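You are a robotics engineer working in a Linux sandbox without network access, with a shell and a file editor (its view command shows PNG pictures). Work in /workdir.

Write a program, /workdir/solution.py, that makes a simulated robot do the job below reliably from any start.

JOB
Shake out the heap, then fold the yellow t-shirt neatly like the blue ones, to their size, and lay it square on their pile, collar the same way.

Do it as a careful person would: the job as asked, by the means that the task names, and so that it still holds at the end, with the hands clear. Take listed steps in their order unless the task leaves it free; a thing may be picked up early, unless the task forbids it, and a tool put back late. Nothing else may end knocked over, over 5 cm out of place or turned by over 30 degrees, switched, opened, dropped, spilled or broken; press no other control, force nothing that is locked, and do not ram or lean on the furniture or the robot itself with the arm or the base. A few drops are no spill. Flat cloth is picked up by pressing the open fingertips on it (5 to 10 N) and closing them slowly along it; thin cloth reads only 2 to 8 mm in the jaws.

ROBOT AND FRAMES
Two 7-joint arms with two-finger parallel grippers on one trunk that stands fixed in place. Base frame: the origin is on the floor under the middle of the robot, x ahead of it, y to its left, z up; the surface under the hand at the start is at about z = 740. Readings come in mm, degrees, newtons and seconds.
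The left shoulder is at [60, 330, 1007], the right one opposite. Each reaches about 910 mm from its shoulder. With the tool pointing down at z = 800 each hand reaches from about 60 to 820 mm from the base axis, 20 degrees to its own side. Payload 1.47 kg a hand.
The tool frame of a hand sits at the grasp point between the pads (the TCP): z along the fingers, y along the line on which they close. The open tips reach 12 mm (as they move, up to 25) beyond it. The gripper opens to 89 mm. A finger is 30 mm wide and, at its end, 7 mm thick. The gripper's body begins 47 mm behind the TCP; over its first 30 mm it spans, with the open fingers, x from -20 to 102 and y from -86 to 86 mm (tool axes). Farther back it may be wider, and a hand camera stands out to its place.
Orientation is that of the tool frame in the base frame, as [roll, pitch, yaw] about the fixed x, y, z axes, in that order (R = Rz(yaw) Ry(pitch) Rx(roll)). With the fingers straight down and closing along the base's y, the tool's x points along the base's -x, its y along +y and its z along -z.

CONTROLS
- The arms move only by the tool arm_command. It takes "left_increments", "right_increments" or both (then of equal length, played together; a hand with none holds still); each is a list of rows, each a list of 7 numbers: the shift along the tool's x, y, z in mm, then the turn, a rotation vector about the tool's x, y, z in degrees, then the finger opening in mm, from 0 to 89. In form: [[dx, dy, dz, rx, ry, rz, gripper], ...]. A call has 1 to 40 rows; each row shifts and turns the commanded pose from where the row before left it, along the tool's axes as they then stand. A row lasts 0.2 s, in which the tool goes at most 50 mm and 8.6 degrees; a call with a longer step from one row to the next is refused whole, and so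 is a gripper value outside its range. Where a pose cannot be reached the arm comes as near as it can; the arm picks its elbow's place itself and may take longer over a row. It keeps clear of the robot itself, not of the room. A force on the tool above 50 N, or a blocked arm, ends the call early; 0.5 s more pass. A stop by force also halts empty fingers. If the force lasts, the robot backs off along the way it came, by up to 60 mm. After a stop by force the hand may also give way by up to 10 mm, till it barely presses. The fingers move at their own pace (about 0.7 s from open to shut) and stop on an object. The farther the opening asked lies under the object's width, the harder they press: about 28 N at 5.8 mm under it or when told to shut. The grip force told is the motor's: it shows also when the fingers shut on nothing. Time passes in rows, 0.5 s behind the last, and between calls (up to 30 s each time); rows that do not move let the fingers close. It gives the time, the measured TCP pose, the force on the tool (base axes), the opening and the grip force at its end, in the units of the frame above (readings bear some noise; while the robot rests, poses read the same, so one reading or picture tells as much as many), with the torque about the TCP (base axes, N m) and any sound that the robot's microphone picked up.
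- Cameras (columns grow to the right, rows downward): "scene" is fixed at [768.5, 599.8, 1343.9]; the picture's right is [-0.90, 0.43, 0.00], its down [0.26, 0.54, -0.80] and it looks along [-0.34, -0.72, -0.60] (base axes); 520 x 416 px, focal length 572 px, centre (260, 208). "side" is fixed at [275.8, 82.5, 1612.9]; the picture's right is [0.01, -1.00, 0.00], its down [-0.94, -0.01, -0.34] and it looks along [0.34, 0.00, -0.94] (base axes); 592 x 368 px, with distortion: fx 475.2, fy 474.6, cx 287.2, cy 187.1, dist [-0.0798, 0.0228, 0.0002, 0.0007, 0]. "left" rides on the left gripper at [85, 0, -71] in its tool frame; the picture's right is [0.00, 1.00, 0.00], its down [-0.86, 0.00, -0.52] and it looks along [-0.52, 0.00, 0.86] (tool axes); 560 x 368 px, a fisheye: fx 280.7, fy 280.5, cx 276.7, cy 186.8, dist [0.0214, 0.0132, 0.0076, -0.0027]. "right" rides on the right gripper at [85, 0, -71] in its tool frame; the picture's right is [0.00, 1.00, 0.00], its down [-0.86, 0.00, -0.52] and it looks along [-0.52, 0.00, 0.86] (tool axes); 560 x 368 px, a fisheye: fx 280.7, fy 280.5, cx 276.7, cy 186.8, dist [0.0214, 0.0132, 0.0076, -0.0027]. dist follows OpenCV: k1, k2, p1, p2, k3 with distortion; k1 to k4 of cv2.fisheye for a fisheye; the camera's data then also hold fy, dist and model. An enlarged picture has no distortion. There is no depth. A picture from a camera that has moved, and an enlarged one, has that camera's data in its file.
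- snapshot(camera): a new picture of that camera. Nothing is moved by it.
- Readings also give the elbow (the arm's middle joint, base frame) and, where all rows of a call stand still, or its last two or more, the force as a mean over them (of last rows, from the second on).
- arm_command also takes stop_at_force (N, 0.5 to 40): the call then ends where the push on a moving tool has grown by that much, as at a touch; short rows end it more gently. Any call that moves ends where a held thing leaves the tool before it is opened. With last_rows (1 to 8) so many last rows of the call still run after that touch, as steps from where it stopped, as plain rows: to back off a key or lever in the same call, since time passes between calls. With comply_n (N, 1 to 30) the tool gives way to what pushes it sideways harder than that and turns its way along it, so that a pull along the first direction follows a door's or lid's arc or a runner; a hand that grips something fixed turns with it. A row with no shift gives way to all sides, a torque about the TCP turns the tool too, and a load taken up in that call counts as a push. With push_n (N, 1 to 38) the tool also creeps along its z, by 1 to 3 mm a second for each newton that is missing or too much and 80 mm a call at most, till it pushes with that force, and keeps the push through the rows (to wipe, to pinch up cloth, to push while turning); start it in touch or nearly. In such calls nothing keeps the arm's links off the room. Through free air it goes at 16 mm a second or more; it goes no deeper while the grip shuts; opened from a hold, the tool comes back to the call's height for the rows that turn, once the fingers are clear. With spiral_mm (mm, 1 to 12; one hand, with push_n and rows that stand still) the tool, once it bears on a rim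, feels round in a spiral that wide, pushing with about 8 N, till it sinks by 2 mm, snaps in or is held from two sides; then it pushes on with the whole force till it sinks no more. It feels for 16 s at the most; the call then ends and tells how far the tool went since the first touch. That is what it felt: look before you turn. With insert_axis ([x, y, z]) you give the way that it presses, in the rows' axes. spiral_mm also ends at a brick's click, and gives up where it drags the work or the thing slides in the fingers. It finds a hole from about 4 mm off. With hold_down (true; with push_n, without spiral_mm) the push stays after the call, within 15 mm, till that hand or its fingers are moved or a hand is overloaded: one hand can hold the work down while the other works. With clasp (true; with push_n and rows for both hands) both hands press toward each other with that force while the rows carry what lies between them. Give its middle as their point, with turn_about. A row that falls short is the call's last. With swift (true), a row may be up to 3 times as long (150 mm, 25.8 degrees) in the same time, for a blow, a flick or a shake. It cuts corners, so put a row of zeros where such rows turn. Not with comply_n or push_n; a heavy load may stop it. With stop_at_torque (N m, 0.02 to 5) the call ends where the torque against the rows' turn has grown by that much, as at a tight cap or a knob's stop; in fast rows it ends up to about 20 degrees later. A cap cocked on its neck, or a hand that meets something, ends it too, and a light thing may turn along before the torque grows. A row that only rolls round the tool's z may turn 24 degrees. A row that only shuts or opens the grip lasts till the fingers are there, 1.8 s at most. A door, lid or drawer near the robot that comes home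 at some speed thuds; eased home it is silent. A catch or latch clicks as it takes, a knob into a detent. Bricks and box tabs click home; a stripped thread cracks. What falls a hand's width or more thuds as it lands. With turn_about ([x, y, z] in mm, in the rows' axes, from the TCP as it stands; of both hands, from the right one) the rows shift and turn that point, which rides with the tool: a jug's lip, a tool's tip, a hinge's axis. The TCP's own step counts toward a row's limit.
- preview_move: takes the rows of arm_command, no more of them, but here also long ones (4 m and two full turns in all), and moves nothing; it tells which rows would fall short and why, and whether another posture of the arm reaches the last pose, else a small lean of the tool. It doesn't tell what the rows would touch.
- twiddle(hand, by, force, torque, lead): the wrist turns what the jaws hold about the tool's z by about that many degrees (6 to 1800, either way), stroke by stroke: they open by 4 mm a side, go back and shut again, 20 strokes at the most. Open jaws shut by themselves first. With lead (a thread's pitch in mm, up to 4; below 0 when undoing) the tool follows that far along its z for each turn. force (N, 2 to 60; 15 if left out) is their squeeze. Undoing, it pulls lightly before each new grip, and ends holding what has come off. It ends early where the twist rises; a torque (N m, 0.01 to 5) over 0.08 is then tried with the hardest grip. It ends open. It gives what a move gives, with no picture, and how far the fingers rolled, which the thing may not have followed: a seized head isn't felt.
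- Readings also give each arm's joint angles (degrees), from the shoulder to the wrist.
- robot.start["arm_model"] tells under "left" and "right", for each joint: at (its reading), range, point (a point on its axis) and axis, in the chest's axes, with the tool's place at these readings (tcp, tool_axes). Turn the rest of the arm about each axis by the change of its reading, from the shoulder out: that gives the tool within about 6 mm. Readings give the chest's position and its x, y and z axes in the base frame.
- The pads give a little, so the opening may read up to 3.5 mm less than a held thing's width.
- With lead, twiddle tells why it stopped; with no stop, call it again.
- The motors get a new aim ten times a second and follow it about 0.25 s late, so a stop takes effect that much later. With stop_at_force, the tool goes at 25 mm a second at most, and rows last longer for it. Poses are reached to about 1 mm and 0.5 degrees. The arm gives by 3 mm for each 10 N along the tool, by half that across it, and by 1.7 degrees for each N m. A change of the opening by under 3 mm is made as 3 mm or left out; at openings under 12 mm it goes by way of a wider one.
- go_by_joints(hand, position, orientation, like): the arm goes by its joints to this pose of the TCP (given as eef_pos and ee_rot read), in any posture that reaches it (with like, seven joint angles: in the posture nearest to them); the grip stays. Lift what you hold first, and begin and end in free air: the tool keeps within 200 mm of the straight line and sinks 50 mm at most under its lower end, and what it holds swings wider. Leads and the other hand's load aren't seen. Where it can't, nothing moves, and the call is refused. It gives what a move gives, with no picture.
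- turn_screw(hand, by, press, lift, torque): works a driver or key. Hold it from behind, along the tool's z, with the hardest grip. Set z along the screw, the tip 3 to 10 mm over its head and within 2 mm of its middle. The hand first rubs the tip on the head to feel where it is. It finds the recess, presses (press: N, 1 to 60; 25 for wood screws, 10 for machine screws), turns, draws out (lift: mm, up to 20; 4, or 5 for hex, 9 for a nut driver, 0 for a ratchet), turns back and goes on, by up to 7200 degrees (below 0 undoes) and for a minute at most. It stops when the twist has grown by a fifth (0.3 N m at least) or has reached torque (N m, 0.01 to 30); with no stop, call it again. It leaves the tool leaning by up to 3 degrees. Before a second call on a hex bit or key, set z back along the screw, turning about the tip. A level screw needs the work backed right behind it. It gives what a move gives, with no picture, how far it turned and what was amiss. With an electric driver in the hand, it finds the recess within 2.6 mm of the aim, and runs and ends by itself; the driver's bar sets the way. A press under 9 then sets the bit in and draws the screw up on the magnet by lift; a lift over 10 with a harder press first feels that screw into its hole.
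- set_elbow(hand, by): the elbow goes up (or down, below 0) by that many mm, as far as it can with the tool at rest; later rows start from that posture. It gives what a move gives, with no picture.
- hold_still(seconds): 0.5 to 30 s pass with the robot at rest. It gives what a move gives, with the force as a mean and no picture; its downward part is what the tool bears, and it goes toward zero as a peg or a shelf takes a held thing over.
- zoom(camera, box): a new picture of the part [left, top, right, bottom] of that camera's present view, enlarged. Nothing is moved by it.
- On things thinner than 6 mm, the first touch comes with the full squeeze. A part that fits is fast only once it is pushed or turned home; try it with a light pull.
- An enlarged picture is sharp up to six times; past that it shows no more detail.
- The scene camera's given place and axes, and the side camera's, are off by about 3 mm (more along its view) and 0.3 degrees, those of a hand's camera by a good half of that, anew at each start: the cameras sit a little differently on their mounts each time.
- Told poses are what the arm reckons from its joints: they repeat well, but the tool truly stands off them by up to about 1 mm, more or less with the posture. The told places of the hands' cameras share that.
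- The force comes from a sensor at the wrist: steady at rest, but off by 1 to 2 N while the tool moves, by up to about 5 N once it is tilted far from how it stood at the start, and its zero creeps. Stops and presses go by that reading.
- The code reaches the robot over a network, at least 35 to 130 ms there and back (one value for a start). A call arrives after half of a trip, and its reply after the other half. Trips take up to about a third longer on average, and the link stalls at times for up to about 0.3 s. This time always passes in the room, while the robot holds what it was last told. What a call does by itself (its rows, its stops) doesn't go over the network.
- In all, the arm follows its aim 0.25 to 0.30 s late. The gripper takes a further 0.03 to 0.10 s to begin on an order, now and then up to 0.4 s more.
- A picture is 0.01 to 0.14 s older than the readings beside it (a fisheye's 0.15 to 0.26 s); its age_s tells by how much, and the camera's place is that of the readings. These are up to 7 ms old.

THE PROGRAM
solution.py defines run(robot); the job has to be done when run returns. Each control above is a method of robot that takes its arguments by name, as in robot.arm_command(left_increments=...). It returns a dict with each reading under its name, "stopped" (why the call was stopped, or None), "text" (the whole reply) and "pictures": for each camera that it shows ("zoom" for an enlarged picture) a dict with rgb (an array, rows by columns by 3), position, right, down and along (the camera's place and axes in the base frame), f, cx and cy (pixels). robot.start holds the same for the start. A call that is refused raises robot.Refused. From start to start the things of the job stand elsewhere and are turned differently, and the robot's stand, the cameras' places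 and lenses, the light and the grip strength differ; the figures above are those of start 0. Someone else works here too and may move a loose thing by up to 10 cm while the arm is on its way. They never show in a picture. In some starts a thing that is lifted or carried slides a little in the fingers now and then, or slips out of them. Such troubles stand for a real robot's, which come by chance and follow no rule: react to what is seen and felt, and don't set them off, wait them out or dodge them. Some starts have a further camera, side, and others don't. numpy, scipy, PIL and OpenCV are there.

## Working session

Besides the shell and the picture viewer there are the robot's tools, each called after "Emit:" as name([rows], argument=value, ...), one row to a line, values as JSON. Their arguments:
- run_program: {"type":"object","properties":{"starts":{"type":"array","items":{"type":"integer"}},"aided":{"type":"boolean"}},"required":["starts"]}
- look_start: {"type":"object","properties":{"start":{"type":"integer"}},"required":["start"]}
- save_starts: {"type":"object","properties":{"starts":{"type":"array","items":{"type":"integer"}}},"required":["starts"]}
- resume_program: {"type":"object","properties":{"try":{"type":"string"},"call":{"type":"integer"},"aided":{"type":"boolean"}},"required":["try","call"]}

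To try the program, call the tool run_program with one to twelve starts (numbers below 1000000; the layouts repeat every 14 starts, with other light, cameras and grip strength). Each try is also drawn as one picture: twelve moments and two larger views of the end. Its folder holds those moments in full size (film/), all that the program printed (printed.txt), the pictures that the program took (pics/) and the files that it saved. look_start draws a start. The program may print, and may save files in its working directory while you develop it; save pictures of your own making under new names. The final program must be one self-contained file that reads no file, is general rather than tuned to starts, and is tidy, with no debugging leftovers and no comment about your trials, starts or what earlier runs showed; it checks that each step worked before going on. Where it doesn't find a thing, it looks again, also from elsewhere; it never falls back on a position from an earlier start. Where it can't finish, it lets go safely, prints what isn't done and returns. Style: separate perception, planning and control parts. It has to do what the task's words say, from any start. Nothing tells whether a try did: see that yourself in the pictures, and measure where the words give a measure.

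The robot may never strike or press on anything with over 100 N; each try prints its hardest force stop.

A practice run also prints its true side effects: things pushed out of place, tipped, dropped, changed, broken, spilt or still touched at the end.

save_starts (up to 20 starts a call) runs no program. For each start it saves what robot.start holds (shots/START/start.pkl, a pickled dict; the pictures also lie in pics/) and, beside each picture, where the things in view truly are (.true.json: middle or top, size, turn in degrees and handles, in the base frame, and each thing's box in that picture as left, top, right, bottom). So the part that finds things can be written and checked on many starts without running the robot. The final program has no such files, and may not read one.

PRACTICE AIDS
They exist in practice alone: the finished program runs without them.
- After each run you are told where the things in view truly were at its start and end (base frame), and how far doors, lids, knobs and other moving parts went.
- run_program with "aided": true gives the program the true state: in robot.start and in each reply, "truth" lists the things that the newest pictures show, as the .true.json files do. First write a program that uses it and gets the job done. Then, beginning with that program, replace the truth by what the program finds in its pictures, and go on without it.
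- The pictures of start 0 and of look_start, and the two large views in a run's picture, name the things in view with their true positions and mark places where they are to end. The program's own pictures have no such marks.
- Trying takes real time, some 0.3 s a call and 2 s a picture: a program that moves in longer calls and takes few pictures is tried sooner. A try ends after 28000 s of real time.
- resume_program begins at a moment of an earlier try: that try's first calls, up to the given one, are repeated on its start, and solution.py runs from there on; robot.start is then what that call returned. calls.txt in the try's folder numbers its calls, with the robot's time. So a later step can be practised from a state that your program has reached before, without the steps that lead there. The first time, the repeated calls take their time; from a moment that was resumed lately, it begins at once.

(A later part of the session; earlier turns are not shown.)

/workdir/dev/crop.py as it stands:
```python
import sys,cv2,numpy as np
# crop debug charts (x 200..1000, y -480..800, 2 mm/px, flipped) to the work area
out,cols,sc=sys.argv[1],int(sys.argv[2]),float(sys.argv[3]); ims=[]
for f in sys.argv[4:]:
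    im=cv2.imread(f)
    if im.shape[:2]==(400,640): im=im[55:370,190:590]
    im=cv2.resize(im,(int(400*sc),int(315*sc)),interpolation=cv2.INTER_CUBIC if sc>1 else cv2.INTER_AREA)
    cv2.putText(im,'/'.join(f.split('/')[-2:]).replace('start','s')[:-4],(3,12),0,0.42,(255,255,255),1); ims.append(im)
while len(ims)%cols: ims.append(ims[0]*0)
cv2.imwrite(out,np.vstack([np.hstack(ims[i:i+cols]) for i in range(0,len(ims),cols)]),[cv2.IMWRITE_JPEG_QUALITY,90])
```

```bash
cd /workdir && cat src/b_camera.py src/b2_pattern.py src/d_control.py
```

```text
# ---------------------------------------------------------------------------------------------
# Perception
# ---------------------------------------------------------------------------------------------

class View:
    """A picture of a hand's camera (fisheye or enlarged) with the camera's geometry."""

    def __init__(self, picture, gripper=()):
        self.rgb = np.asarray(picture["rgb"])
        self.position = np.asarray(picture["position"], float)
        self.axes = np.array([picture["right"], picture["down"], picture["along"]], float)
        self.focal = np.array([picture["f"], picture.get("fy", picture["f"])], float)
        self.centre = np.array([picture["cx"], picture["cy"]], float)
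        self.fisheye = np.asarray(picture["dist"], float) if picture.get("model") == "fisheye" else None
        self.clear = np.ones(self.rgb.shape[:2], np.uint8)
        for corners in gripper:
            outline = np.clip(self.project(corners), -5000, 5000).astype(np.int32)
            cv2.fillConvexPoly(self.clear, cv2.convexHull(outline), 0)

    def project(self, points):
        local = (np.asarray(points, float) - self.position) @ self.axes.T
        if self.fisheye is None:
            scale = 1 / np.maximum(local[..., 2], 1e-3)
        else:
            radius = np.maximum(np.hypot(local[..., 0], local[..., 1]), 1e-9)
            angle = np.arctan2(radius, local[..., 2])
            square = np.minimum(angle, 1.4) ** 2
            scale = angle * (1 + square * np.polyval(self.fisheye[::-1], square)) / radius
        return local[..., :2] * scale[..., None] * self.focal + self.centre


class Chart:
    """What some views show of a level plane, as a map whose rows go along x and columns along y."""

    def __init__(self, views, z=TABLE_Z + 3, corner=(200.0, -480.0), size=(800, 1280), step=2.0):
        self.corner, self.step = np.asarray(corner, float), step
        x, y = np.meshgrid(*(c + np.arange(0, s, step) for c, s in zip(corner, size)), indexing="ij")
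        self.xy = np.stack([x, y], -1)
        points = np.stack([x, y, np.full_like(x, z)], -1)
        self.rgb = np.zeros(x.shape + (3,), np.float32)
        nearest = np.full(x.shape, np.inf)
        for view in views:
            pixels = view.project(points).astype(np.float32)
            distance = np.linalg.norm(self.xy - view.position[:2], axis=-1)
            better = (cv2.remap(view.clear, pixels, None, cv2.INTER_NEAREST) > 0) & (distance < nearest)
            self.rgb[better] = cv2.remap(view.rgb, pixels, None, cv2.INTER_LINEAR)[better]
            nearest[better] = distance[better]
        self.seen = np.isfinite(nearest)
        level = np.log(cv2.GaussianBlur(self.rgb, (0, 0), 0.7) + 4)
        self.light = level[..., 1]
        warm, yellow = level[..., 0] - level[..., 1], level[..., 1] - level[..., 2]
        self.green = self.seen & (warm < 0.03) & (yellow > 0.1) & (self.light > 3.2)
        mat = [np.median(c[self.green]) for c in (warm, yellow)] if self.green.sum() > 500 else (-0.15, 0.28)
        self.warm, self.yellow = warm - mat[0], yellow - mat[1]  # colours as they differ from the mat's

    def blob(self, mask, least=1500.0):
        """The largest patch of a mask with its holes filled, or None if under `least` square mm."""
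        mask = cv2.morphologyEx((mask & self.seen).astype(np.uint8), cv2.MORPH_OPEN, np.ones((3, 3), np.uint8))
        count, labels, stats, _ = cv2.connectedComponentsWithStats(mask)
        if count < 2 or stats[1:, cv2.CC_STAT_AREA].max() * self.step ** 2 < least:
            return None
        return ndimage.binary_fill_holes(labels == 1 + np.argmax(stats[1:, cv2.CC_STAT_AREA]))

    def shirt(self):
        yellow = (self.yellow > 0.42) & (self.warm > 0.15) & (self.yellow > self.warm - 0.05)
        return self.blob(cv2.morphologyEx(yellow.astype(np.uint8), cv2.MORPH_CLOSE, np.ones((3, 3), np.uint8)) > 0)

    def blue(self):
        return self.blob((self.yellow < -0.3) & (self.warm < 0.13), 8000)

    def outline(self, mask):
        contours, _ = cv2.findContours(mask.astype(np.uint8), cv2.RETR_EXTERNAL, cv2.CHAIN_APPROX_NONE)
        return self.corner + self.step * max(contours, key=len)[:, 0, ::-1]

    def sample(self, values, xy):
        index = np.moveaxis((np.asarray(xy, float) - self.corner) / self.step, -1, 0)
        return ndimage.map_coordinates(values.astype(np.float32), index, order=1, mode="nearest")


def tip_near(chart, mask, point, radius=45.0):
    """For a point on the cloth's outline: the direction that leads from it into the cloth."""
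    cloth = chart.xy[mask]
    return unit(cloth[np.linalg.norm(cloth - point, axis=1) < radius].mean(axis=0) - point)


def tips(chart, mask, radius=45.0):
    """The corners that stick out of the cloth's outline, as (point, inward direction, bluntness)."""
    outline = chart.outline(mask)
    reach = int(radius / chart.step)
    disc = cv2.getStructuringElement(cv2.MORPH_ELLIPSE, (2 * reach + 1,) * 2).astype(np.float32)
    blunt = chart.sample(cv2.filter2D(mask.astype(np.float32), -1, disc / disc.sum()), outline)
    blunt = ndimage.gaussian_filter1d(blunt, 1.5, mode="wrap")
    sharpest = (blunt == ndimage.minimum_filter1d(blunt, reach + 1, mode="wrap")) & (blunt < 0.46)
    return [(outline[i], tip_near(chart, mask, outline[i], radius), float(blunt[i])) for i in np.flatnonzero(sharpest)]


# The right half of a t-shirt that lies flat: u runs across it from the middle, v up from the hem.
PATTERN = {"hem": (160, 0), "armpit": (158, 242), "underarm": (196, 236), "cuff": (238, 316),
           "shoulder": (157, 370), "neck": (50, 418), "nape": (20, 406)}
HALF_WIDTH, LENGTH = PATTERN["hem"][0], PATTERN["neck"][1]


class Frame(namedtuple("Frame", "origin up")):
    """A garment's axes on the table: `up` points to the collar, u to the left of it."""

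    def world(self, uv):
        uv = np.asarray(uv, float)
        return self.origin + uv[..., :1] * across(self.up) + uv[..., 1:] * self.up

    def local(self, xy):
        return (np.asarray(xy, float) - self.origin) @ np.array([across(self.up), self.up]).T

    def direction(self, uv):
        return self.world(unit(uv)) - self.origin


def resample(loop, spacing, smooth=0.0):
    """Evenly spaced points of a closed line, with their outward normals."""
    closed = np.vstack([loop, loop[:1]])
    length = np.r_[0, np.cumsum(np.linalg.norm(np.diff(closed, axis=0), axis=1))]
    stations = np.linspace(0, length[-1], max(8, int(length[-1] / spacing)), endpoint=False)
    points = np.column_stack([np.interp(stations, length, closed[:, k]) for k in (0, 1)])
    soft = ndimage.gaussian_filter1d(points, smooth, axis=0, mode="wrap") if smooth else points
    tangents = np.roll(soft, -1, axis=0) - np.roll(soft, 1, axis=0)
    turning = np.sign(cv2.contourArea(points.astype(np.float32), oriented=True))
    normals = turning * tangents[:, ::-1] * [1, -1]
    return points, normals / np.maximum(np.linalg.norm(normals, axis=1, keepdims=True), 1e-9)


def whole(half):
    half = np.array(half, float)
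    return np.vstack([half, half[::-1] * [-1, 1]])


class Match:
    """The pose in which a pattern's outline agrees best with the cloth's, and where it agrees."""

    def __init__(self, chart, mask, pattern=whole(list(PATTERN.values())), guess=None, about=None):
        self.pattern = pattern
        self.uv, self.uv_normals = resample(pattern, 10.0, 0.6)
        self.edge, self.normals = resample(chart.outline(mask), 5.0, 1.5)
        self.tree = cKDTree(np.hstack([self.edge, 22 * self.normals]))
        self.cloth = chart.xy[::4, ::4][mask[::4, ::4]]
        self.area = mask.sum() * chart.step ** 2
        frames = [self.refined(frame) for frame in ([guess] if guess else self.voted(about))]
        self.frame = max(frames, key=self.merit)
        self.misses = self.pairs(self.frame)[0]

    def voted(self, about, keep=14, cell=12.0):
        """Likely poses: at each turn, edge points that face the same way vote for a shift."""
        edge, normals = self.edge[::2], self.normals[::2]
        low, cells = edge.mean(axis=0) - 30 * cell, 60
        peaks = []
        for angle in range(0, 360, 5) if about is None else heading(about) + np.arange(-25, 26, 5):
            turned = Frame(np.zeros(2), toward(angle))
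            i, j = np.nonzero(turned.world(self.uv_normals) @ normals.T > 0.95)
            middles = edge[j] - turned.world(self.uv[i] - [0, LENGTH / 2])
            index = np.clip(((middles - low) / cell).astype(int), 0, cells - 1)
            once = np.unique((i * cells + index[:, 0]) * cells + index[:, 1]) % cells ** 2
            votes = cv2.blur(np.bincount(once, minlength=cells ** 2).reshape(cells, cells).astype(np.float32), (2, 2))
            best = np.unravel_index(np.argmax(votes), votes.shape)
            peaks.append((votes[best], Frame(low + cell * np.array(best) - turned.up * LENGTH / 2, turned.up)))
        heights = np.array([votes for votes, _ in peaks])
        order = np.argsort(-heights * (heights == ndimage.maximum_filter1d(heights, 3, mode="wrap")), kind="stable")
        return [peaks[k][1] for k in order[:keep]]

    def pairs(self, frame):
        """For each point of the pattern: how far it misses the cloth's edge, and the edge point nearest to it."""
        return self.tree.query(np.hstack([frame.world(self.uv), 22 * (frame.world(self.uv_normals) - frame.origin)]))

    def refined(self, frame):
        for tolerance in (30, 25, 20, 16, 13, 11, 10, 10):
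            misses, nearest = self.pairs(frame)
            weights = 1 / (1 + (misses / tolerance) ** 4)
            points, normals = frame.world(self.uv), self.normals[nearest]
            pivot = np.average(points, axis=0, weights=weights)
            arms = (points - pivot) / 200
            rows = np.column_stack([normals, arms[:, 0] * normals[:, 1] - arms[:, 1] * normals[:, 0]])
            errors = np.sum((self.edge[nearest] - points) * normals, axis=1)
            step = np.linalg.solve((rows.T * weights) @ rows + 0.3 * np.eye(3), (rows.T * weights) @ errors)
            offset = frame.origin - pivot
            frame = Frame(frame.origin + step[:2] + step[2] / 200 * across(offset),
                          toward(heading(frame.up) + np.degrees(step[2] / 200)))
        return frame

    def overhang(self, frame, margin=8.0):
        """The share of the cloth that lies outside the pattern."""
        polygon = self.pattern.astype(np.float32)
        return np.mean([cv2.pointPolygonTest(polygon, tuple(p), True) < -margin for p in frame.local(self.cloth)[::3]])

    def merit(self, frame):
        return np.mean(1 / (1 + (self.pairs(frame)[0] / 11) ** 4)) - 1.5 * self.overhang(frame)

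    def agreement(self, uv=None, radius=45.0, tolerance=15.0):
        """The share of the pattern's outline, in all or round a place, along which the cloth's edge runs."""
        near = np.ones(len(self.uv), bool) if uv is None else np.linalg.norm(self.uv - uv, axis=1) < radius
        return float(np.mean(self.misses[near] < tolerance))

    def edge_at(self, uv):
        """The point of the cloth's edge that answers to this point of the pattern's."""
        return self.edge[self.pairs(self.frame)[1][np.argmin(np.linalg.norm(self.uv - uv, axis=1))]]


    def nearest(self, point):
        return self.edge[np.argmin(np.linalg.norm(self.edge - point, axis=1))]


# ---------------------------------------------------------------------------------------------
# Control
# ---------------------------------------------------------------------------------------------

class Setback(Exception):
    """A step did not come out as planned."""


class Arms:
    """Moves of both hands, given as poses in the base frame."""

    def __init__(self, robot):
        self.robot = robot
        self.reading = robot.start
        self.chains = {hand: Chain(D.model(robot.start), hand) for hand in HANDS}
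        self.grip = {hand: OPEN for hand in HANDS}
        self.aim = {}  # the poses last asked for, which the readings lag behind
        self.grip = {h: 0.0 if robot.start[h + "_finger_gap"] < 15 else min(OPEN, robot.start[h + "_finger_gap"]) for h in HANDS}  # dbg

    def axes(self, hand):
        return Rotation.from_euler("xyz", self.reading[hand + "_ee_rot"], degrees=True).as_matrix()

    def position(self, hand):
        return np.array(self.reading[hand + "_eef_pos"], float)

    def tip(self, hand):
        return self.position(hand) + TIP * self.axes(hand)[:, 2]

    def force(self, hand):
        return np.array(self.reading[hand + "_wrist_force"], float)

    def gap(self, hand):
        return self.reading[hand + "_finger_gap"]

    def pose(self, hand):
        if hand in self.aim:
            return self.aim[hand]
        axes, position = self.axes(hand), self.position(hand)
        lean = unit(axes[:2, 2]) * np.degrees(np.arccos(np.clip(-axes[2, 2], -1, 1)))
        yaw = heading((orientation(0, lean) * [1, -1, -1]).T @ axes[:, 0])
        by_wrist = bearing(hand, position) + SIDE[hand] * self.reading[hand + "_joint angles"][6]
        return Pose(position, by_wrist + wrap(yaw - by_wrist), lean, self.grip[hand])

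    def foresee(self, hand, goals):
        return self.chains[hand].foresee(np.array(self.reading[hand + "_joint angles"], float), self.pose(hand), goals)

    def path(self, legs, step=48.0, turn=8.3):
        """Both hands' poses, row by row, through the legs; a leg reads {hand: pose}, and may give its "rows"."""
        rows = {hand: [self.pose(hand)] for hand in HANDS}
        for leg in legs:
            ends = {hand: (rows[hand][-1], leg.get(hand, rows[hand][-1])) for hand in HANDS}
            count = max(leg.get("rows") or 1, *(between(*end, step, turn) for end in ends.values()))
            for hand, end in ends.items():
                rows[hand] += steps(*end, count)
        return rows

    def move(self, legs, step=48.0, turn=8.3, **options):
        """Goes through the legs; raises Setback if a hand is stopped or falls short."""
        rows = {hand: poses for hand, poses in self.path(legs, step, turn).items() if any(hand in leg for leg in legs)}
        increments = {}
        for hand, poses in rows.items():
            axes = [orientation(pose.yaw, pose.lean) for pose in poses]
            increments[hand] = [[*map(float, axes[i].T @ (poses[i + 1].position - poses[i].position)),
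                                 *map(float, Rotation.from_matrix(axes[i].T @ axes[i + 1]).as_rotvec(degrees=True)),
                                 float(poses[i + 1].grip)] for i in range(len(poses) - 1)]
        for first in range(0, len(next(iter(increments.values()))), 40):
            part = {hand: increments[hand][first:first + 40] for hand in increments}
            self.reading = self.robot.arm_command(**{hand + "_increments": part[hand] for hand in part}, **options)
            self.grip.update({hand: part[hand][-1][6] for hand in part})
            if self.reading["stopped"]:
                break
        self.aim = {}
        D.moved(self, rows, options)  # dbg
        miss = max(np.linalg.norm(poses[-1].position - self.position(hand)) for hand, poses in rows.items())
        if self.reading["stopped"] or miss > 22:
            raise Setback(self.reading["stopped"] or "a hand fell short")
        if "push_n" not in options and "out of reach" not in self.reading["text"]:
            self.aim = {hand: poses[-1] for hand, poses in rows.items()}

    def follow(self, routes, rows=(), **options):
        """Moves along {hand: poses}, the hands in step; `rows` gives the least number of rows to each pose."""
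        legs = [dict(zip(routes, poses)) for poses in zip(*routes.values())]
        for leg, count in zip(legs, rows):
            leg["rows"] = count
        self.move(legs, **options)

    def travel(self, goals, settle=False):
        """A quick move through free air: both hands at once, or in turn where they would meet."""
        ways = [[goals]]
        for hand in goals:
            rest = {other: pose for other, pose in goals.items() if other != hand}
            ways += [[{hand: goals[hand]}, rest], [{hand: parked(hand)}, rest, {hand: goals[hand]}]]

        def rank(legs):
            rows = self.path(legs, 110.0, 20.0)
            gap = clearance(*(np.array([balls(hand, pose) for pose in rows[hand][1:]]) for hand in HANDS))
            return len(rows["left"]) + max(0, 25 - gap)
        self.move([leg for leg in min(ways, key=rank) if leg] + [{}] * settle, 110.0, 20.0, swift=True)

    def withdraw(self, goals):
        """Takes empty hands up to these poses, and brings the arms back to an easy posture."""
        waiting = sorted(goals, key=lambda hand: -self.position(hand)[0])
        for hand in waiting * 2:
            goal = goals[hand]
            if hand in waiting:
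                turn = Rotation.from_matrix(orientation(goal.yaw, goal.lean)).as_euler("xyz", degrees=True)
                try:
                    self.reading = self.robot.go_by_joints(hand=hand, position=goal.position.tolist(),
                                                           orientation=turn.tolist(), like=easy_posture(hand, goal))
                    self.aim = {}
                    D.moved(self, {hand: [goal]}, {"joints": 1})  # dbg
                    waiting.remove(hand)
                except self.robot.Refused as why:
                    D.log("REFUSED", hand, str(why)[:300])  # dbg
                    continue
        self.travel(goals, settle=True)

    def descend(self, plans):
        """From the plans' hovering poses to their touching poses, the last part slowly."""
        self.follow({hand: [plan.touch._replace(position=plan.touch.position + rise * unit(plan.hover.position - plan.touch.position))
                            for rise in (22, 8, 0)] for hand, plan in plans.items()})

    def pinch(self, plans):
        """Presses the open fingertips on the cloth and closes them along it."""
        self.travel({hand: plan.hover for hand, plan in plans.items()})
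        self.descend(plans)
        routes = {}
        for hand, plan in plans.items():
            pose, grasp = self.pose(hand), plan.grasp
            sweep = np.append(grasp.sweep * grasp.opening / 2 * grasp.closing, 0)
            shares = np.linspace(0, 1, 8)
            routes[hand] = [pose._replace(position=pose.position + share * sweep, grip=(1 - share) * grasp.opening)
                            for share in shares]
        self.follow(routes, push_n=7)
        self.check_hold(plans)

    def check_hold(self, hands):
        for hand in hands:
            if self.gap(hand) < 0.8:
                raise Setback(f"the {hand} hand holds no cloth")

    def gripper_parts(self, hand):
        """Corner points of boxes round the fingers and the palm, which hide part of the hand's picture."""
        half = self.gap(hand) / 2
        boxes = [((-18, 18), (s * (half - 3), s * (half + 16)), (-40, 27 - half / 3.6)) for s in (1, -1)]
        boxes += [((-20, 20), (s * (half - 12), s * 95), (-70, -22)) for s in (1, -1)]
        boxes += [((-25, 25), (-70, 70), (-75, -48))]
        return [self.position(hand) + np.array(np.meshgrid(*box)).reshape(3, -1).T @ self.axes(hand).T for box in boxes]

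    def view(self, hand):
        return View(self.robot.snapshot(camera=hand)["pictures"][hand], self.gripper_parts(hand))

    def close_up(self, hand, view, points):
        """An enlarged picture of the part of the hand's present view that holds these points."""
        pixels = view.project(points)
        limit = np.array(view.rgb.shape[1::-1])
        box = [*np.clip(pixels.min(axis=0), 0, limit - 20), *np.clip(pixels.max(axis=0), 20, limit)]
        picture = self.robot.zoom(camera=hand, box=[int(v) for v in box])["pictures"]["zoom"]
        return View(picture, self.gripper_parts(hand))
```

```bash
cd /workdir && cat src/z_debug.py dev/v4.py dev/b.sh dev/build.py dev/grid.sh dev/fake.py dev/dry.py; ls runs/014_start3 runs/014_start3/film | head -80; tail -45 runs/014_start3/calls.txt | cut -c1-160
```

```text
import time, json, pickle
class D:
    T0 = time.time(); n = 0; arms = None; calls = 0
    @classmethod
    def log(c, *a):
        t = c.arms.reading["t"] if c.arms else 0
        def f(x):
            if isinstance(x, (np.ndarray, list, tuple)):
                return "[" + ",".join(f(v) for v in x) + "]"
            if isinstance(x, dict):
                return "{" + " ".join(f"{k}:{f(v)}" for k, v in x.items()) + "}"
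            if isinstance(x, (float, np.floating)):
                return f"{x:.0f}" if abs(x) >= 20 else f"{x:.2f}".rstrip("0").rstrip(".")
            return str(x)
        with open("log.txt", "a") as o:
            o.write(f"{t:6.1f} {time.time() - c.T0:5.0f}s " + " ".join(f(x) for x in a) + "\n")
    @classmethod
    def truth(c):
        th = c.arms.reading.get("truth") or []
        th = th["things"] if isinstance(th, dict) else th
        for t in th:
            if "yellow" in t["name"]:
                return t
    @classmethod
    def moved(c, arms, rows, options):
        c.arms = arms
        out = []; bad = False
        for h in rows:
            p = arms.pose(h)
            err = np.linalg.norm(rows[h][-1].position - p.position)
            bad |= err > 12
            out += [h[0].upper(), p.position, "y", round(p.yaw), "l", np.round(p.lean).astype(int), "g", arms.gap(h), "F", arms.force(h)] + (["ERR", err] if err > 5 else [])
        t = c.truth()
        c.log("  mv", len(next(iter(rows.values()))) - 1, "".join(k[0] for k in options), *out, arms.reading["stopped"] or "", *(["|", t["own_corners"], t["neck"], t["lies_open"], t["top_z"]] if t else []))
        with open("joints.txt", "a") as o:
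            o.write(json.dumps([arms.reading["t"]] + [arms.reading[h + k] for h in HANDS for k in ("_eef_pos", "_ee_rot", "_elbow", "_joint angles")]) + "\n")
        std = ("left_", "right_", "chest", "t:", "left joints", "right joints", "truth", "stops so far")
        extra = [l for l in arms.reading.get("text", "").split("\n") if l.strip() and not l.startswith(std)]
        if extra or bad:
            c.log("  tx", " | ".join(extra)[:500], *([arms.reading[h + k] for h in HANDS for k in ("_joint angles", "_elbow")] if bad else []))
    @classmethod
    def chart(c, chart, name, marks=(), lines=(), mask=None):
        im = np.clip(chart.rgb, 0, 255).astype(np.uint8)[:, :, ::-1].copy()
        px = lambda p: tuple(int(round(v)) for v in ((np.asarray(p[:2]) - chart.corner) / chart.step)[::-1])
        if mask is not None:
            cv2.drawContours(im, cv2.findContours(mask.astype(np.uint8), cv2.RETR_EXTERNAL, cv2.CHAIN_APPROX_NONE)[0], -1, (255, 0, 255), 1)
        for l in lines:
            cv2.polylines(im, [np.array([px(p) for p in l])], False, (255, 255, 0), 1)
        for m in marks:
            cv2.circle(im, px(m), 4, (0, 0, 255), 1)
        im = im[::-1, ::-1].copy()
        c.n += 1
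        cv2.putText(im, f"{c.n} {name} t={c.arms.reading['t'] if c.arms else 0}", (5, 16), 0, 0.55, (255, 255, 255), 1)
        cv2.imwrite(f"d{c.n:02d}_{name}.jpg", im)

    @classmethod
    def plans(c, name, cost, plans):
        for h, p in plans.items():
            c.log("PLAN", name, cost, h, "at", p.grasp.point, "closing", round(heading(p.grasp.closing)), "sweep", p.grasp.sweep, "open", p.grasp.opening, "yaw", round(p.shut.yaw), "lean", np.round(p.shut.lean).astype(int), "cost", p.cost, "end lean", np.round(p.route[-3].lean).astype(int) if len(p.route) > 2 else "")
    STARTS = [[577.6, 334.5], [418.1, 198.2], [393.4, 244.0], [446.4, 289.3], [429.8, 170.6], [436.9, 153.1], [443.9, 131.2], [416.5, 202.5], [425.0, 254.9], [436.4, 308.0], [441.8, 137.6], [478.4, 268.0], [447.5, 291.9], [428.4, 175.8]]
    @classmethod
    def layout(c, robot):
        return int(np.argmin(np.linalg.norm(np.array(c.STARTS) - robot.start["left_eef_pos"][:2], axis=1)))
    @classmethod
    def variant(c, robot):
        n = c.layout(robot)
        v = VARIANT(n)
        c.log("layout", n, v)
        return v
    MODEL = {"arm_model": {"left": {"at": [112.67, -52.47, -84.51, 100.71, -52.23, 87.76, -145.37], "range": [[-175.0, 175.0], [-116.0, 118.0], [-175.0, 175.0], [-3.0, 181.0], [-175.0, 175.0], [-95.0, 178.0], [-175.0, 175.0]], "point": [[60.0, 330.0, 0.0], [60.0, 330.0, 0.0], [149.6, 544.4, 178.5], [196.6, 521.4, 182.5], [514.9, 377.0, 216.7], [514.9, 377.0, 216.7], [577.6, 334.1, 119.8]], "axis": [[0.0, 0.0, -1.0], [0.9227, -0.3854, 0.0], [-0.3056, -0.7317, -0.6092], [0.3221, 0.5227, -0.7894], [-0.8236, 0.5659, 0.0386], [0.5663, 0.8242, 0.0009], [-0.0009, -0.0005, 1.0]], "slides": [False, False, False, False, False, False, False], "tcp": [577.7, 334.1, -30.0], "tool_axes": [[-1.0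, -0.0024, -0.0009], [-0.0024, 1.0, 0.0005], [0.0009, 0.0005, -1.0]]}, "right": {"at": [18.54, -0.33, 5.09, 116.4, 0.01, 63.84, -156.4], "range": [[-175.0, 175.0], [-116.0, 118.0], [-175.0, 175.0], [-3.0, 181.0], [-175.0, 175.0], [-95.0, 178.0], [-175.0, 175.0]], "point": [[60.0, -330.0, 0.0], [60.0, -330.0, 0.0], [58.4, -330.5, 293.0], [106.5, -309.5, 293.3], [419.6, -172.6, 212.4], [419.6, -172.6, 212.4], [489.3, -142.1, 115.5]], "axis": [[0.0, 0.0, 1.0], [-0.3179, 0.9481, 0.0], [-0.0055, -0.0018, 1.0], [-0.4008, 0.9162, -0.0005], [0.823, 0.3598, -0.4396], [-0.4008, 0.9162, -0.0004], [0.0015, 0.0002, -1.0]], "slides": [False, False, False, False, False, False, False], "tcp": [489.6, -142.1, -34.3], "tool_axes": [[-1.0, -0.0005, -0.0015], [-0.0005, 1.0, 0.0002], [0.0015, 0.0002, -1.0]]}}, "chest position": [-0.0, 0.1, 1007.1], "chest axes": [[1.0, 0.0004, 0.0], [-0.0004, 1.0, 0.0], [0.0, 0.0, 1.0]]}
    @classmethod
    def model(c, start):
        return start if "arm_model" in start else c.MODEL


def VARIANT(n):
    return dict(shoulders=(1, -1)[n // 2 % 2], depth=(26.0, 20.0)[n // 3 % 2], tuck=("shallow", "steep")[n % 2], beyond=(8.0, 40.0)[n // 4 % 2],
                ridge=(40.0, 40.0, 54.0)[n % 3], direct=n % 4 == 2, over=(0.0, 15.0)[n // 6 % 2], peel=(14.0, 26.0)[(n + 1) // 2 % 2])
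#!/bin/sh
cd /workdir && python dev/build.py src/a_head.py src/b_camera.py src/b2_pattern.py src/c_plan.py src/d_control.py "$@"
import sys,re
parts=[p for p in sys.argv[1:] if not p.startswith('-')]
final='-final' in sys.argv
src=''.join(open(p).read() for p in parts)
if final: src=''.join(l for l in src.splitlines(True) if '# dbg' not in l)
else: src+=open('/workdir/src/z_debug.py').read()
out=[a[3:] for a in sys.argv if a.startswith('-o=')]
compile(src,'solution.py','exec')
open(out[0] if out else '/workdir/solution.py','w').write(src)
#!/bin/sh
# grid.sh out run cols scale pattern starts...
out=$1; run=$2; cols=$3; sc=$4; pat=$5; shift 5
python dev/crop.py $out $cols $sc $(for n in "$@"; do ls runs/${run}_start$n/d*.jpg | grep -E "$pat" | head -$cols | awk -v c=$cols '{print} END{for(i=NR;i<c;i++) print "tmp/blank.jpg"}'; done)
"""Kinematic stand-in for the robot: checks row limits and reach, shows a stored ortho picture."""
import sys,pickle,copy,os; sys.path.insert(0,'/workdir/dev')
import numpy as np, cv2
from scipy.spatial.transform import Rotation as Rot
import kin, lib0
class Fake:
    class Refused(Exception): pass
    def __init__(s,n=0,pic=None,ik=True):
        s.start=pickle.load(open(f'/workdir/shots/{n}/start.pkl','rb')); s.r={k:v for k,v in s.start.items() if k not in('pictures','arm_model','text')}
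        s.r['text']=''; s.src=lib0.View(pic or s.start['pictures']['left']); s.useik=ik
        s.p={h:np.array(s.r[h+'_eef_pos']) for h in lib0.HANDS}; s.R={h:Rot.from_euler('xyz',s.r[h+'_ee_rot'],degrees=True).as_matrix() for h in lib0.HANDS}
        s.q={h:np.array(s.r[h+'_joint angles']) for h in lib0.HANDS}
    def arm_command(s,**k):
        m=3 if k.get('swift') else 1
        for h in lib0.HANDS:
            rows=k.get(h+'_increments')
            if not rows: continue
            assert 1<=len(rows)<=40; worst=0
            for r in rows:
                assert np.linalg.norm(r[:3])<=50*m and np.linalg.norm(r[3:6])<=8.6*m and 0<=r[6]<=89,r
                s.p[h]=s.p[h]+s.R[h]@r[:3]; s.R[h]=s.R[h]@Rot.from_rotvec(r[3:6],degrees=True).as_matrix()
                if s.useik:
                    s.q[h],e=kin.ARMS[h].ik(s.p[h],s.R[h],s.q[h],25); worst=max(worst,e)
            if worst>3: print('reach',s.r['t'],h,round(worst),s.p[h].round(),s.q[h].round())
            n=len(rows)
            if not s.useik:
                import solution as S; sg=S.SIDE[h]; y=S.heading(s.R[h][:,0]); b=S.bearing(h,s.p[h]); s.q[h][6]=sg*S.wrap(y-b)
            s.r.update({h+'_eef_pos':list(s.p[h]),h+'_ee_rot':list(Rot.from_matrix(s.R[h]).as_euler('xyz',degrees=True)),h+'_joint angles':list(s.q[h]),h+'_finger_gap':max(2.4,rows[-1][6])})
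        s.r['t']=round(s.r['t']+0.2*n+0.5,1)
        return dict(s.r)
    def go_by_joints(s,hand,position,orientation,like):
        h=hand; s.p[h]=np.array(position); s.R[h]=Rot.from_euler('xyz',orientation,degrees=True).as_matrix()
        s.q[h],e=kin.ARMS[h].ik(s.p[h],s.R[h],like)
        s.r.update({h+'_eef_pos':list(s.p[h]),h+'_ee_rot':list(orientation),h+'_joint angles':list(s.q[h])}); s.r['t']+=2
        return dict(s.r)
    def hold_still(s,seconds): return dict(s.r)
    def render(s,pic,shape):
        pic['rgb']=np.zeros(shape+(3,),np.uint8); v=lib0.View(pic)
        px=np.stack(np.meshgrid(np.arange(shape[1]),np.arange(shape[0])),-1)
        u=s.src.project(v.on_plane(px,742)).astype(np.float32)
        pic['rgb']=cv2.remap(s.src.rgb,u,None,cv2.INTER_LINEAR); return pic
    def cam(s,h):
        R=s.R[h]; pic=dict(s.start['pictures'][h]); pic.update(position=s.p[h]+R@[85,0,-71],right=R@[0,1,0],down=R@[-0.855,0,-0.519],along=R@[-0.519,0,0.855]); return pic
    def snapshot(s,camera):
        if camera not in s.p: return dict(s.r,pictures={camera:s.start['pictures'][camera]})
        return dict(s.r,pictures={camera:s.render(s.cam(camera),(368,560))})
    def zoom(s,camera,box):
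        pic=s.cam(camera); pic['rgb']=0; v=lib0.View(pic); d=v.rays(np.array([box[:2],box[2:]],float))@v.R.T; d=d[:,:2]/d[:,2:]
        f=560/np.ptp(d,axis=0).max(); c=280-f*d.mean(0); pic.update(f=f,fy=f,cx=c[0],cy=c[1],model=None)
        return dict(s.r,pictures={'zoom':s.render(pic,(560,560))})
if __name__=='__main__':
    os.environ['FAKE']='1'
    sys.path.insert(0,'/workdir'); import solution, shutil
    shutil.rmtree('/workdir/tmp/fake',ignore_errors=True); os.makedirs('/workdir/tmp/fake'); os.chdir('/workdir/tmp/fake')
    import util
    solution.run(Fake(int(sys.argv[1]),util.load('/workdir/'+sys.argv[2]) if len(sys.argv)>2 else None,ik=True))


# dry run: made-up charts, hands 135 mm above the table, no pressing
import os
TABLE_Z = 740.0 if os.environ.get('FAKE') else 870.0
class Dry:
    n = 0; k = 0; f = Frame(np.zeros(2), toward(0))
def synth(poly, front=False):
    chart = Chart([])
    chart.seen[:] = True
    m = np.zeros(chart.seen.shape, np.uint8)
    cv2.fillPoly(m, [np.round((poly - chart.corner) / 2)[:, ::-1].astype(np.int32)], 1)
    chart.rgb[m > 0] = (220, 180, 40)
    chart.warm[:] = 0; chart.yellow[:] = 0
    chart.warm[m > 0] = 1.0 if front else 0.4
    chart.yellow[m > 0] = 1.2
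    return chart, m > 0
_survey, _move = survey, Arms.move
def survey(arms, lane, name):
    arms.withdraw({hand: looking(hand, np.array([565, lane.origin[1] + 133 * SIDE[hand], 1290]), -70.0 * SIDE[hand]) for hand in HANDS})
    n = D.layout(arms.robot); c = lane.origin[1]; far = n // 2 % 2
    f = Frame(np.array([345.0, c]), toward(3)) if far else Frame(np.array([763.0, c]), toward(177))
    Dry.n += 1
    if name == "laid" and Dry.n == 2:
        s = 1 if n % 3 else -1
        g = Frame(np.array([290.0, c + s * 100]), toward(-s * 35))
        return synth(g.world(np.array([(160, 0), (158, 242), (196, 236), (238, 316), (157, 370), (50, 418), (20, 406), (-20, 406), (-50, 418), (-157, 370), (-230, 316)]) * [s, 1]), True)
    if name == "laid":
        near = Dry.up[0] > 0
        f = Frame(np.array([345.0, c]), toward(3)) if near else Frame(np.array([758.0, c]), toward(177))
        Dry.f = f
        Dry.k += 1
        return synth(f.world(whole(FULL if Dry.k > 4 else [(160, 0), (158, 242), (190, 350), (157, 370), (50, 418), (20, 406)])), Dry.k > 1 or n % 2)
    f, far = Dry.f, Dry.f.up[0] > 0
    if name == "one": return synth(f.world(outline_of(*(FOLDED, FULL)[::min((1, -1), key=lambda s: abs(f.world((s * FOLD_U, 200))[1]))])))
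    if name == "strip": return synth(f.world(whole(FOLDED)))
    if name == "packet": return synth(f.world(whole([(92, 195), (92, 418)])))
    chart = Chart([arms.view(h) for h in HANDS], z=743)
    return chart, chart.shirt()
def shake_out(*a): pass
def look_at_pile(arms, place):
    arms.withdraw({"left": looking("left", above(place, 400 + 740 - TABLE_Z), 0.0)})
    view = arms.view("left")
    arms.close_up("left", view, [above(place + 190 * toward(a), 50 + 740 - TABLE_Z) for a in range(0, 360, 45)])
    return Chart([view], z=788)
def move(self, legs, step=48.0, turn=8.3, **options):
    options.pop("push_n", None)
    try:
        _move(self, legs, step, turn, **options)
    except Setback as e:
        D.log("SETBACK", e)
Arms.move = move
Arms.check_hold = lambda *a: None
_spread = spread
def spread(*a):
    Dry.up = _spread(*a)
    return Dry.up
runs/014_start3:
calls.txt
d01_heap.jpg
d02_tail.jpg
d03_tail.jpg
d04_laid.jpg
d05_laid.jpg
d06_one.jpg
d07_strip.jpg
d08_packet.jpg
film
film.png
joints.txt
log.txt
pics
printed.txt
solution.py

runs/014_start3/film:
00_0s.png
01_19s.png
02_37s.png
03_49s.png
04_69s.png
05_91s.png
06_115s.png
07_128s.png
08_154s.png
09_178s.png
10_204s.png
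11_216s.png
67 127.9 s go_by_joints
68 131.6 s go_by_joints
69 133.1 s arm_command
70 133.2 s snapshot
71 133.2 s snapshot
72 133.3 s zoom
73 138.4 s arm_command
74 140.4 s arm_command
75 142.6 s arm_command
76 144.7 s arm_command
77 144.7 s snapshot
78 147.9 s arm_command
79 151.4 s arm_command
80 154.3 s go_by_joints
81 157.8 s go_by_joints
82 159.3 s arm_command
83 159.3 s snapshot
84 159.3 s snapshot
85 159.5 s zoom
86 171.3 s arm_command
87 172.5 s arm_command
88 174.6 s arm_command
89 178.0 s arm_command
90 178.0 s snapshot
91 181.6 s arm_command
92 183.7 s arm_command
93 187.9 s go_by_joints
94 192.0 s go_by_joints
95 193.4 s arm_command
96 193.5 s snapshot
97 193.5 s snapshot
98 193.7 s zoom
99 196.5 s arm_command
100 197.8 s arm_command
101 199.0 s arm_command
102 201.2 s arm_command
103 203.7 s arm_command
104 203.8 s snapshot
105 209.9 s arm_command
106 212.1 s arm_command
107 214.3 s go_by_joints
108 215.2 s arm_command
109 215.3 s snapshot
110 215.5 s zoom
111 215.6 s snapshot
```

```bash
cd /workdir && dev/grid.sh tmp/m1.jpg 014 4 0.9 'one|strip|packet' 1 3 4 5 7 9; cat runs/014_start3/log.txt | tail -30 | cut -c1-260; cat shots/3/*.true.json | head -c 3000; ls shots/3 shots/3/pics
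```

```text
 144.7  1660s   mv 7  L [718,-6.5,909] y -2 l [20,-1] g 3.6 F [-0.6,0.2,0.2] ERR 5.05 R [348,0.9,909] y -2 l [20,-1] g 3.2 F [0.6,-0.1,0.4]  | [[344,27,835],[350,6,742],[682,90,741],[676,38,760]] [763,-4,806] 0.23 900
 147.9  1732s   mv 9  L [718,147,768] y -1 l [19,-33] g 3.6 F [-0.7,0.6,2] ERR 5.95 R [351,147,772] y -2 l [38,-10] g 3.2 F [0.9,-1.1,6.8]  | [[345,109,742],[349,7,742],[682,90,741],[677,39,745]] [759,57,749] 0.52 771
 151.4  1760s   mv 6  L [723,180,852] y -2 l [9,-16] g 24 F [-0.2,-0.1,0.3] ERR 5.87 R [358,182,852] y -2 l [19,-5] g 24 F [0.4,-0.4,0.5] ERR 6.03  | [[347,105,742],[349,7,742],[682,90,741],[677,39,745]] [760,56,748] 0.53 768
 154.3  1764s   mv 0 j L [545,259,1197] y -70 l [6,-16] g 24 F [-0.1,0.1,0]  | [[347,105,742],[349,7,742],[682,90,741],[677,39,745]] [760,56,748] 0.53 768
 157.8  1769s   mv 0 j R [543,-120,1197] y 70 l [6,16] g 24 F [0.2,0.1,0.1]  | [[347,105,742],[349,7,742],[682,90,741],[677,39,745]] [760,56,748] 0.53 768
 159.3  1771s   mv 2 s L [544,260,1197] y -70 l [6,-16] g 89 F [-0.4,-0.1,0.3] R [545,-120,1198] y 70 l [6,16] g 89 F [0.4,0.1,0.2]  | [[347,105,742],[349,7,742],[682,90,741],[677,39,745]] [760,56,748] 0.53 768
 159.3  1775s STRIP 0.92 0.97 [[92,93,91,92,93,89],[-91,-93,-93,-90,-92,-91]]
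 159.3  1784s costs [45,423]
 159.3  1784s PLAN half 45 left at [549,118] closing 0 sweep 1 open 40 yaw 90 lean [0,-10] cost 22 end lean [8,-10]
 159.3  1784s PLAN half 45 right at [548,-9.53] closing 12 sweep 1 open 40 yaw -78 lean [0,0] cost 23 end lean [20,0]
 171.3  1794s   mv 9 s L [529,134,835] y 90 l [0,-10] g 40 F [-0.3,-0.1,0.2] R [530,-11.4,835] y -78 l [0,0] g 40 F [0.6,-0.3,0.3]  | [[347,105,742],[349,7,742],[682,90,741],[677,39,745]] [760,56,748] 0.53 768
 172.5  1800s   mv 3  L [530,125,776] y 90 l [0,-10] g 40 F [-0.2,-0.2,0.2] R [530,-10.9,776] y -78 l [0,0] g 40 F [0.8,-0.3,0.3]  | [[347,105,742],[349,7,742],[682,90,741],[677,39,745]] [760,56,748] 0.53 768
 174.6  1822s   mv 8 p L [550,122,770] y 90 l [0,-10] g 6.8 F [-2.5,-0.5,7.3] ERR 5.7 R [550,-5.8,769] y -78 l [0,1] g 6 F [-1.8,-1.2,7.5] ERR 6.38  | [[377,115,742],[377,9,742],[682,90,741],[677,39,746]] [760,56,747] 0.5 768
 178.0  1861s   mv 10  L [735,129,964] y 90 l [5,-12] g 6.4 F [-0.2,-0.1,0] ERR 5.09 R [729,-21,962] y -78 l [16,7] g 2.8 F [0.2,-0.1,0.2] ERR 6.32  | [[729,125,758],[692,-12,764],[720,42,762],[737,36,781]] [781,62,750] 0.15 954
 181.6  1921s   mv 11  L [537,126,782] y 90 l [8,-10] g 6.4 F [-0.1,0,1] R [531,-12.9,780] y -78 l [20,0] g 2.8 F [0.5,0,0.5] ERR 5.62  | [[696,129,746],[656,-8,742],[686,38,741],[681,34,752]] [755,52,744] 0.34 777
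 183.7  1939s   mv 6  L [501,124,863] y 90 l [4,-5] g 24 F [-0.2,0.2,0.2] R [497,-11.9,862] y -78 l [10,0] g 24 F [0.6,-0.2,0.4]  | [[698,129,745],[657,-8,742],[686,39,741],[682,34,752]] [756,53,745] 0.34 778
 187.9  1944s   mv 0 j L [545,259,1197] y -70 l [6,-16] g 24 F [-0.2,-0.1,0.1]  | [[698,129,745],[657,-8,742],[686,39,741],[682,34,752]] [756,53,745] 0.34 778
 192.0  1949s   mv 0 j R [544,-120,1197] y 70 l [6,16] g 24 F [0.4,-0.1,0.2]  | [[698,129,745],[657,-8,742],[686,39,741],[682,34,752]] [756,53,745] 0.34 778
 193.4  1950s   mv 2 s L [545,260,1197] y -70 l [6,-16] g 89 F [-0.3,0.1,0.2] R [544,-120,1197] y 70 l [6,16] g 89 F [0.5,-0.1,0.2]  | [[698,129,745],[657,-8,742],[686,39,741],[682,34,752]] [756,53,745] 0.34 778
 193.4  1954s PACKET [639,45] -3.43 219 243
 193.4  1955s PLAN stack 26 left at [549,50] closing -3 sweep 1 open 44 yaw -93 lean [0,0] cost 26 end lean [12,3]
 196.5  1959s   mv 4 s R [332,-479,1125] y 40 l [0,0] g 89 F [0.3,-0.2,-0.1]  | [[698,129,745],[657,-8,742],[686,39,741],[682,34,752]] [756,53,745] 0.34 778
 197.8  1963s   mv 4 s L [528,52,837] y -93 l [0,0] g 44 F [0.2,0.6,1.6]  | [[698,129,745],[657,-8,742],[686,39,741],[682,34,752]] [756,53,745] 0.34 778
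 199.0  1982s   mv 3  L [526,51,774] y -94 l [0,0] g 44 F [0,-0.1,0.7]  | [[698,129,745],[657,-8,742],[686,39,741],[682,34,752]] [756,53,745] 0.34 778
 201.2  2037s   mv 8 p L [548,49,769] y -93 l [0,0] g 7.6 F [-2.2,0.4,7.7] ERR 5.55  | [[698,129,745],[657,-8,742],[686,39,741],[682,34,752]] [755,53,745] 0.33 778
 203.7  2114s   mv 10  L [668,46,1054] y -93 l [8,-3] g 3.6 F [-0.1,0,-1.4] ERR 6.87  | [[620,51,807],[650,-8,834],[692,-14,804],[698,131,781]] [685,38,803] 0.15 1045
 209.9  2271s   mv 28  L [494,549,828] y -78 l [12,3] g 3.6 F [0.6,0.4,1]  | [[635,615,796],[654,534,795],[714,506,763],[677,661,790]] [704,611,784] 0.29 841
 212.1  2311s   mv 6  L [459,541,910] y -78 l [6,2] g 24 F [-0.2,0.1,0.3]  | [[636,615,795],[655,535,794],[712,506,761],[677,661,789]] [704,611,783] 0.29 841
 214.3  2314s   mv 0 j L [525,568,1047] y 0 l [17,0] g 24 F [-0.1,0.3,0]  | [[636,615,795],[655,535,794],[712,506,761],[677,661,789]] [704,611,783] 0.29 841
 215.2  2315s   mv 2 s L [525,568,1047] y 0 l [17,0] g 88 F [-0.2,0.2,0.3]  | [[636,615,795],[655,535,794],[712,506,761],[677,661,789]] [704,611,783] 0.29 841
shots/3:
pics
start.pkl

shots/3/pics:
000_left.json
000_left.png
000_left.true.json
000_right.json
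000_right.png
000_right.true.json
000_scene.json
000_scene.png
000_scene.true.json
000_side.json
000_side.png
000_side.true.jsoncat: 'shots/3/*.true.json': No such file or directory
```

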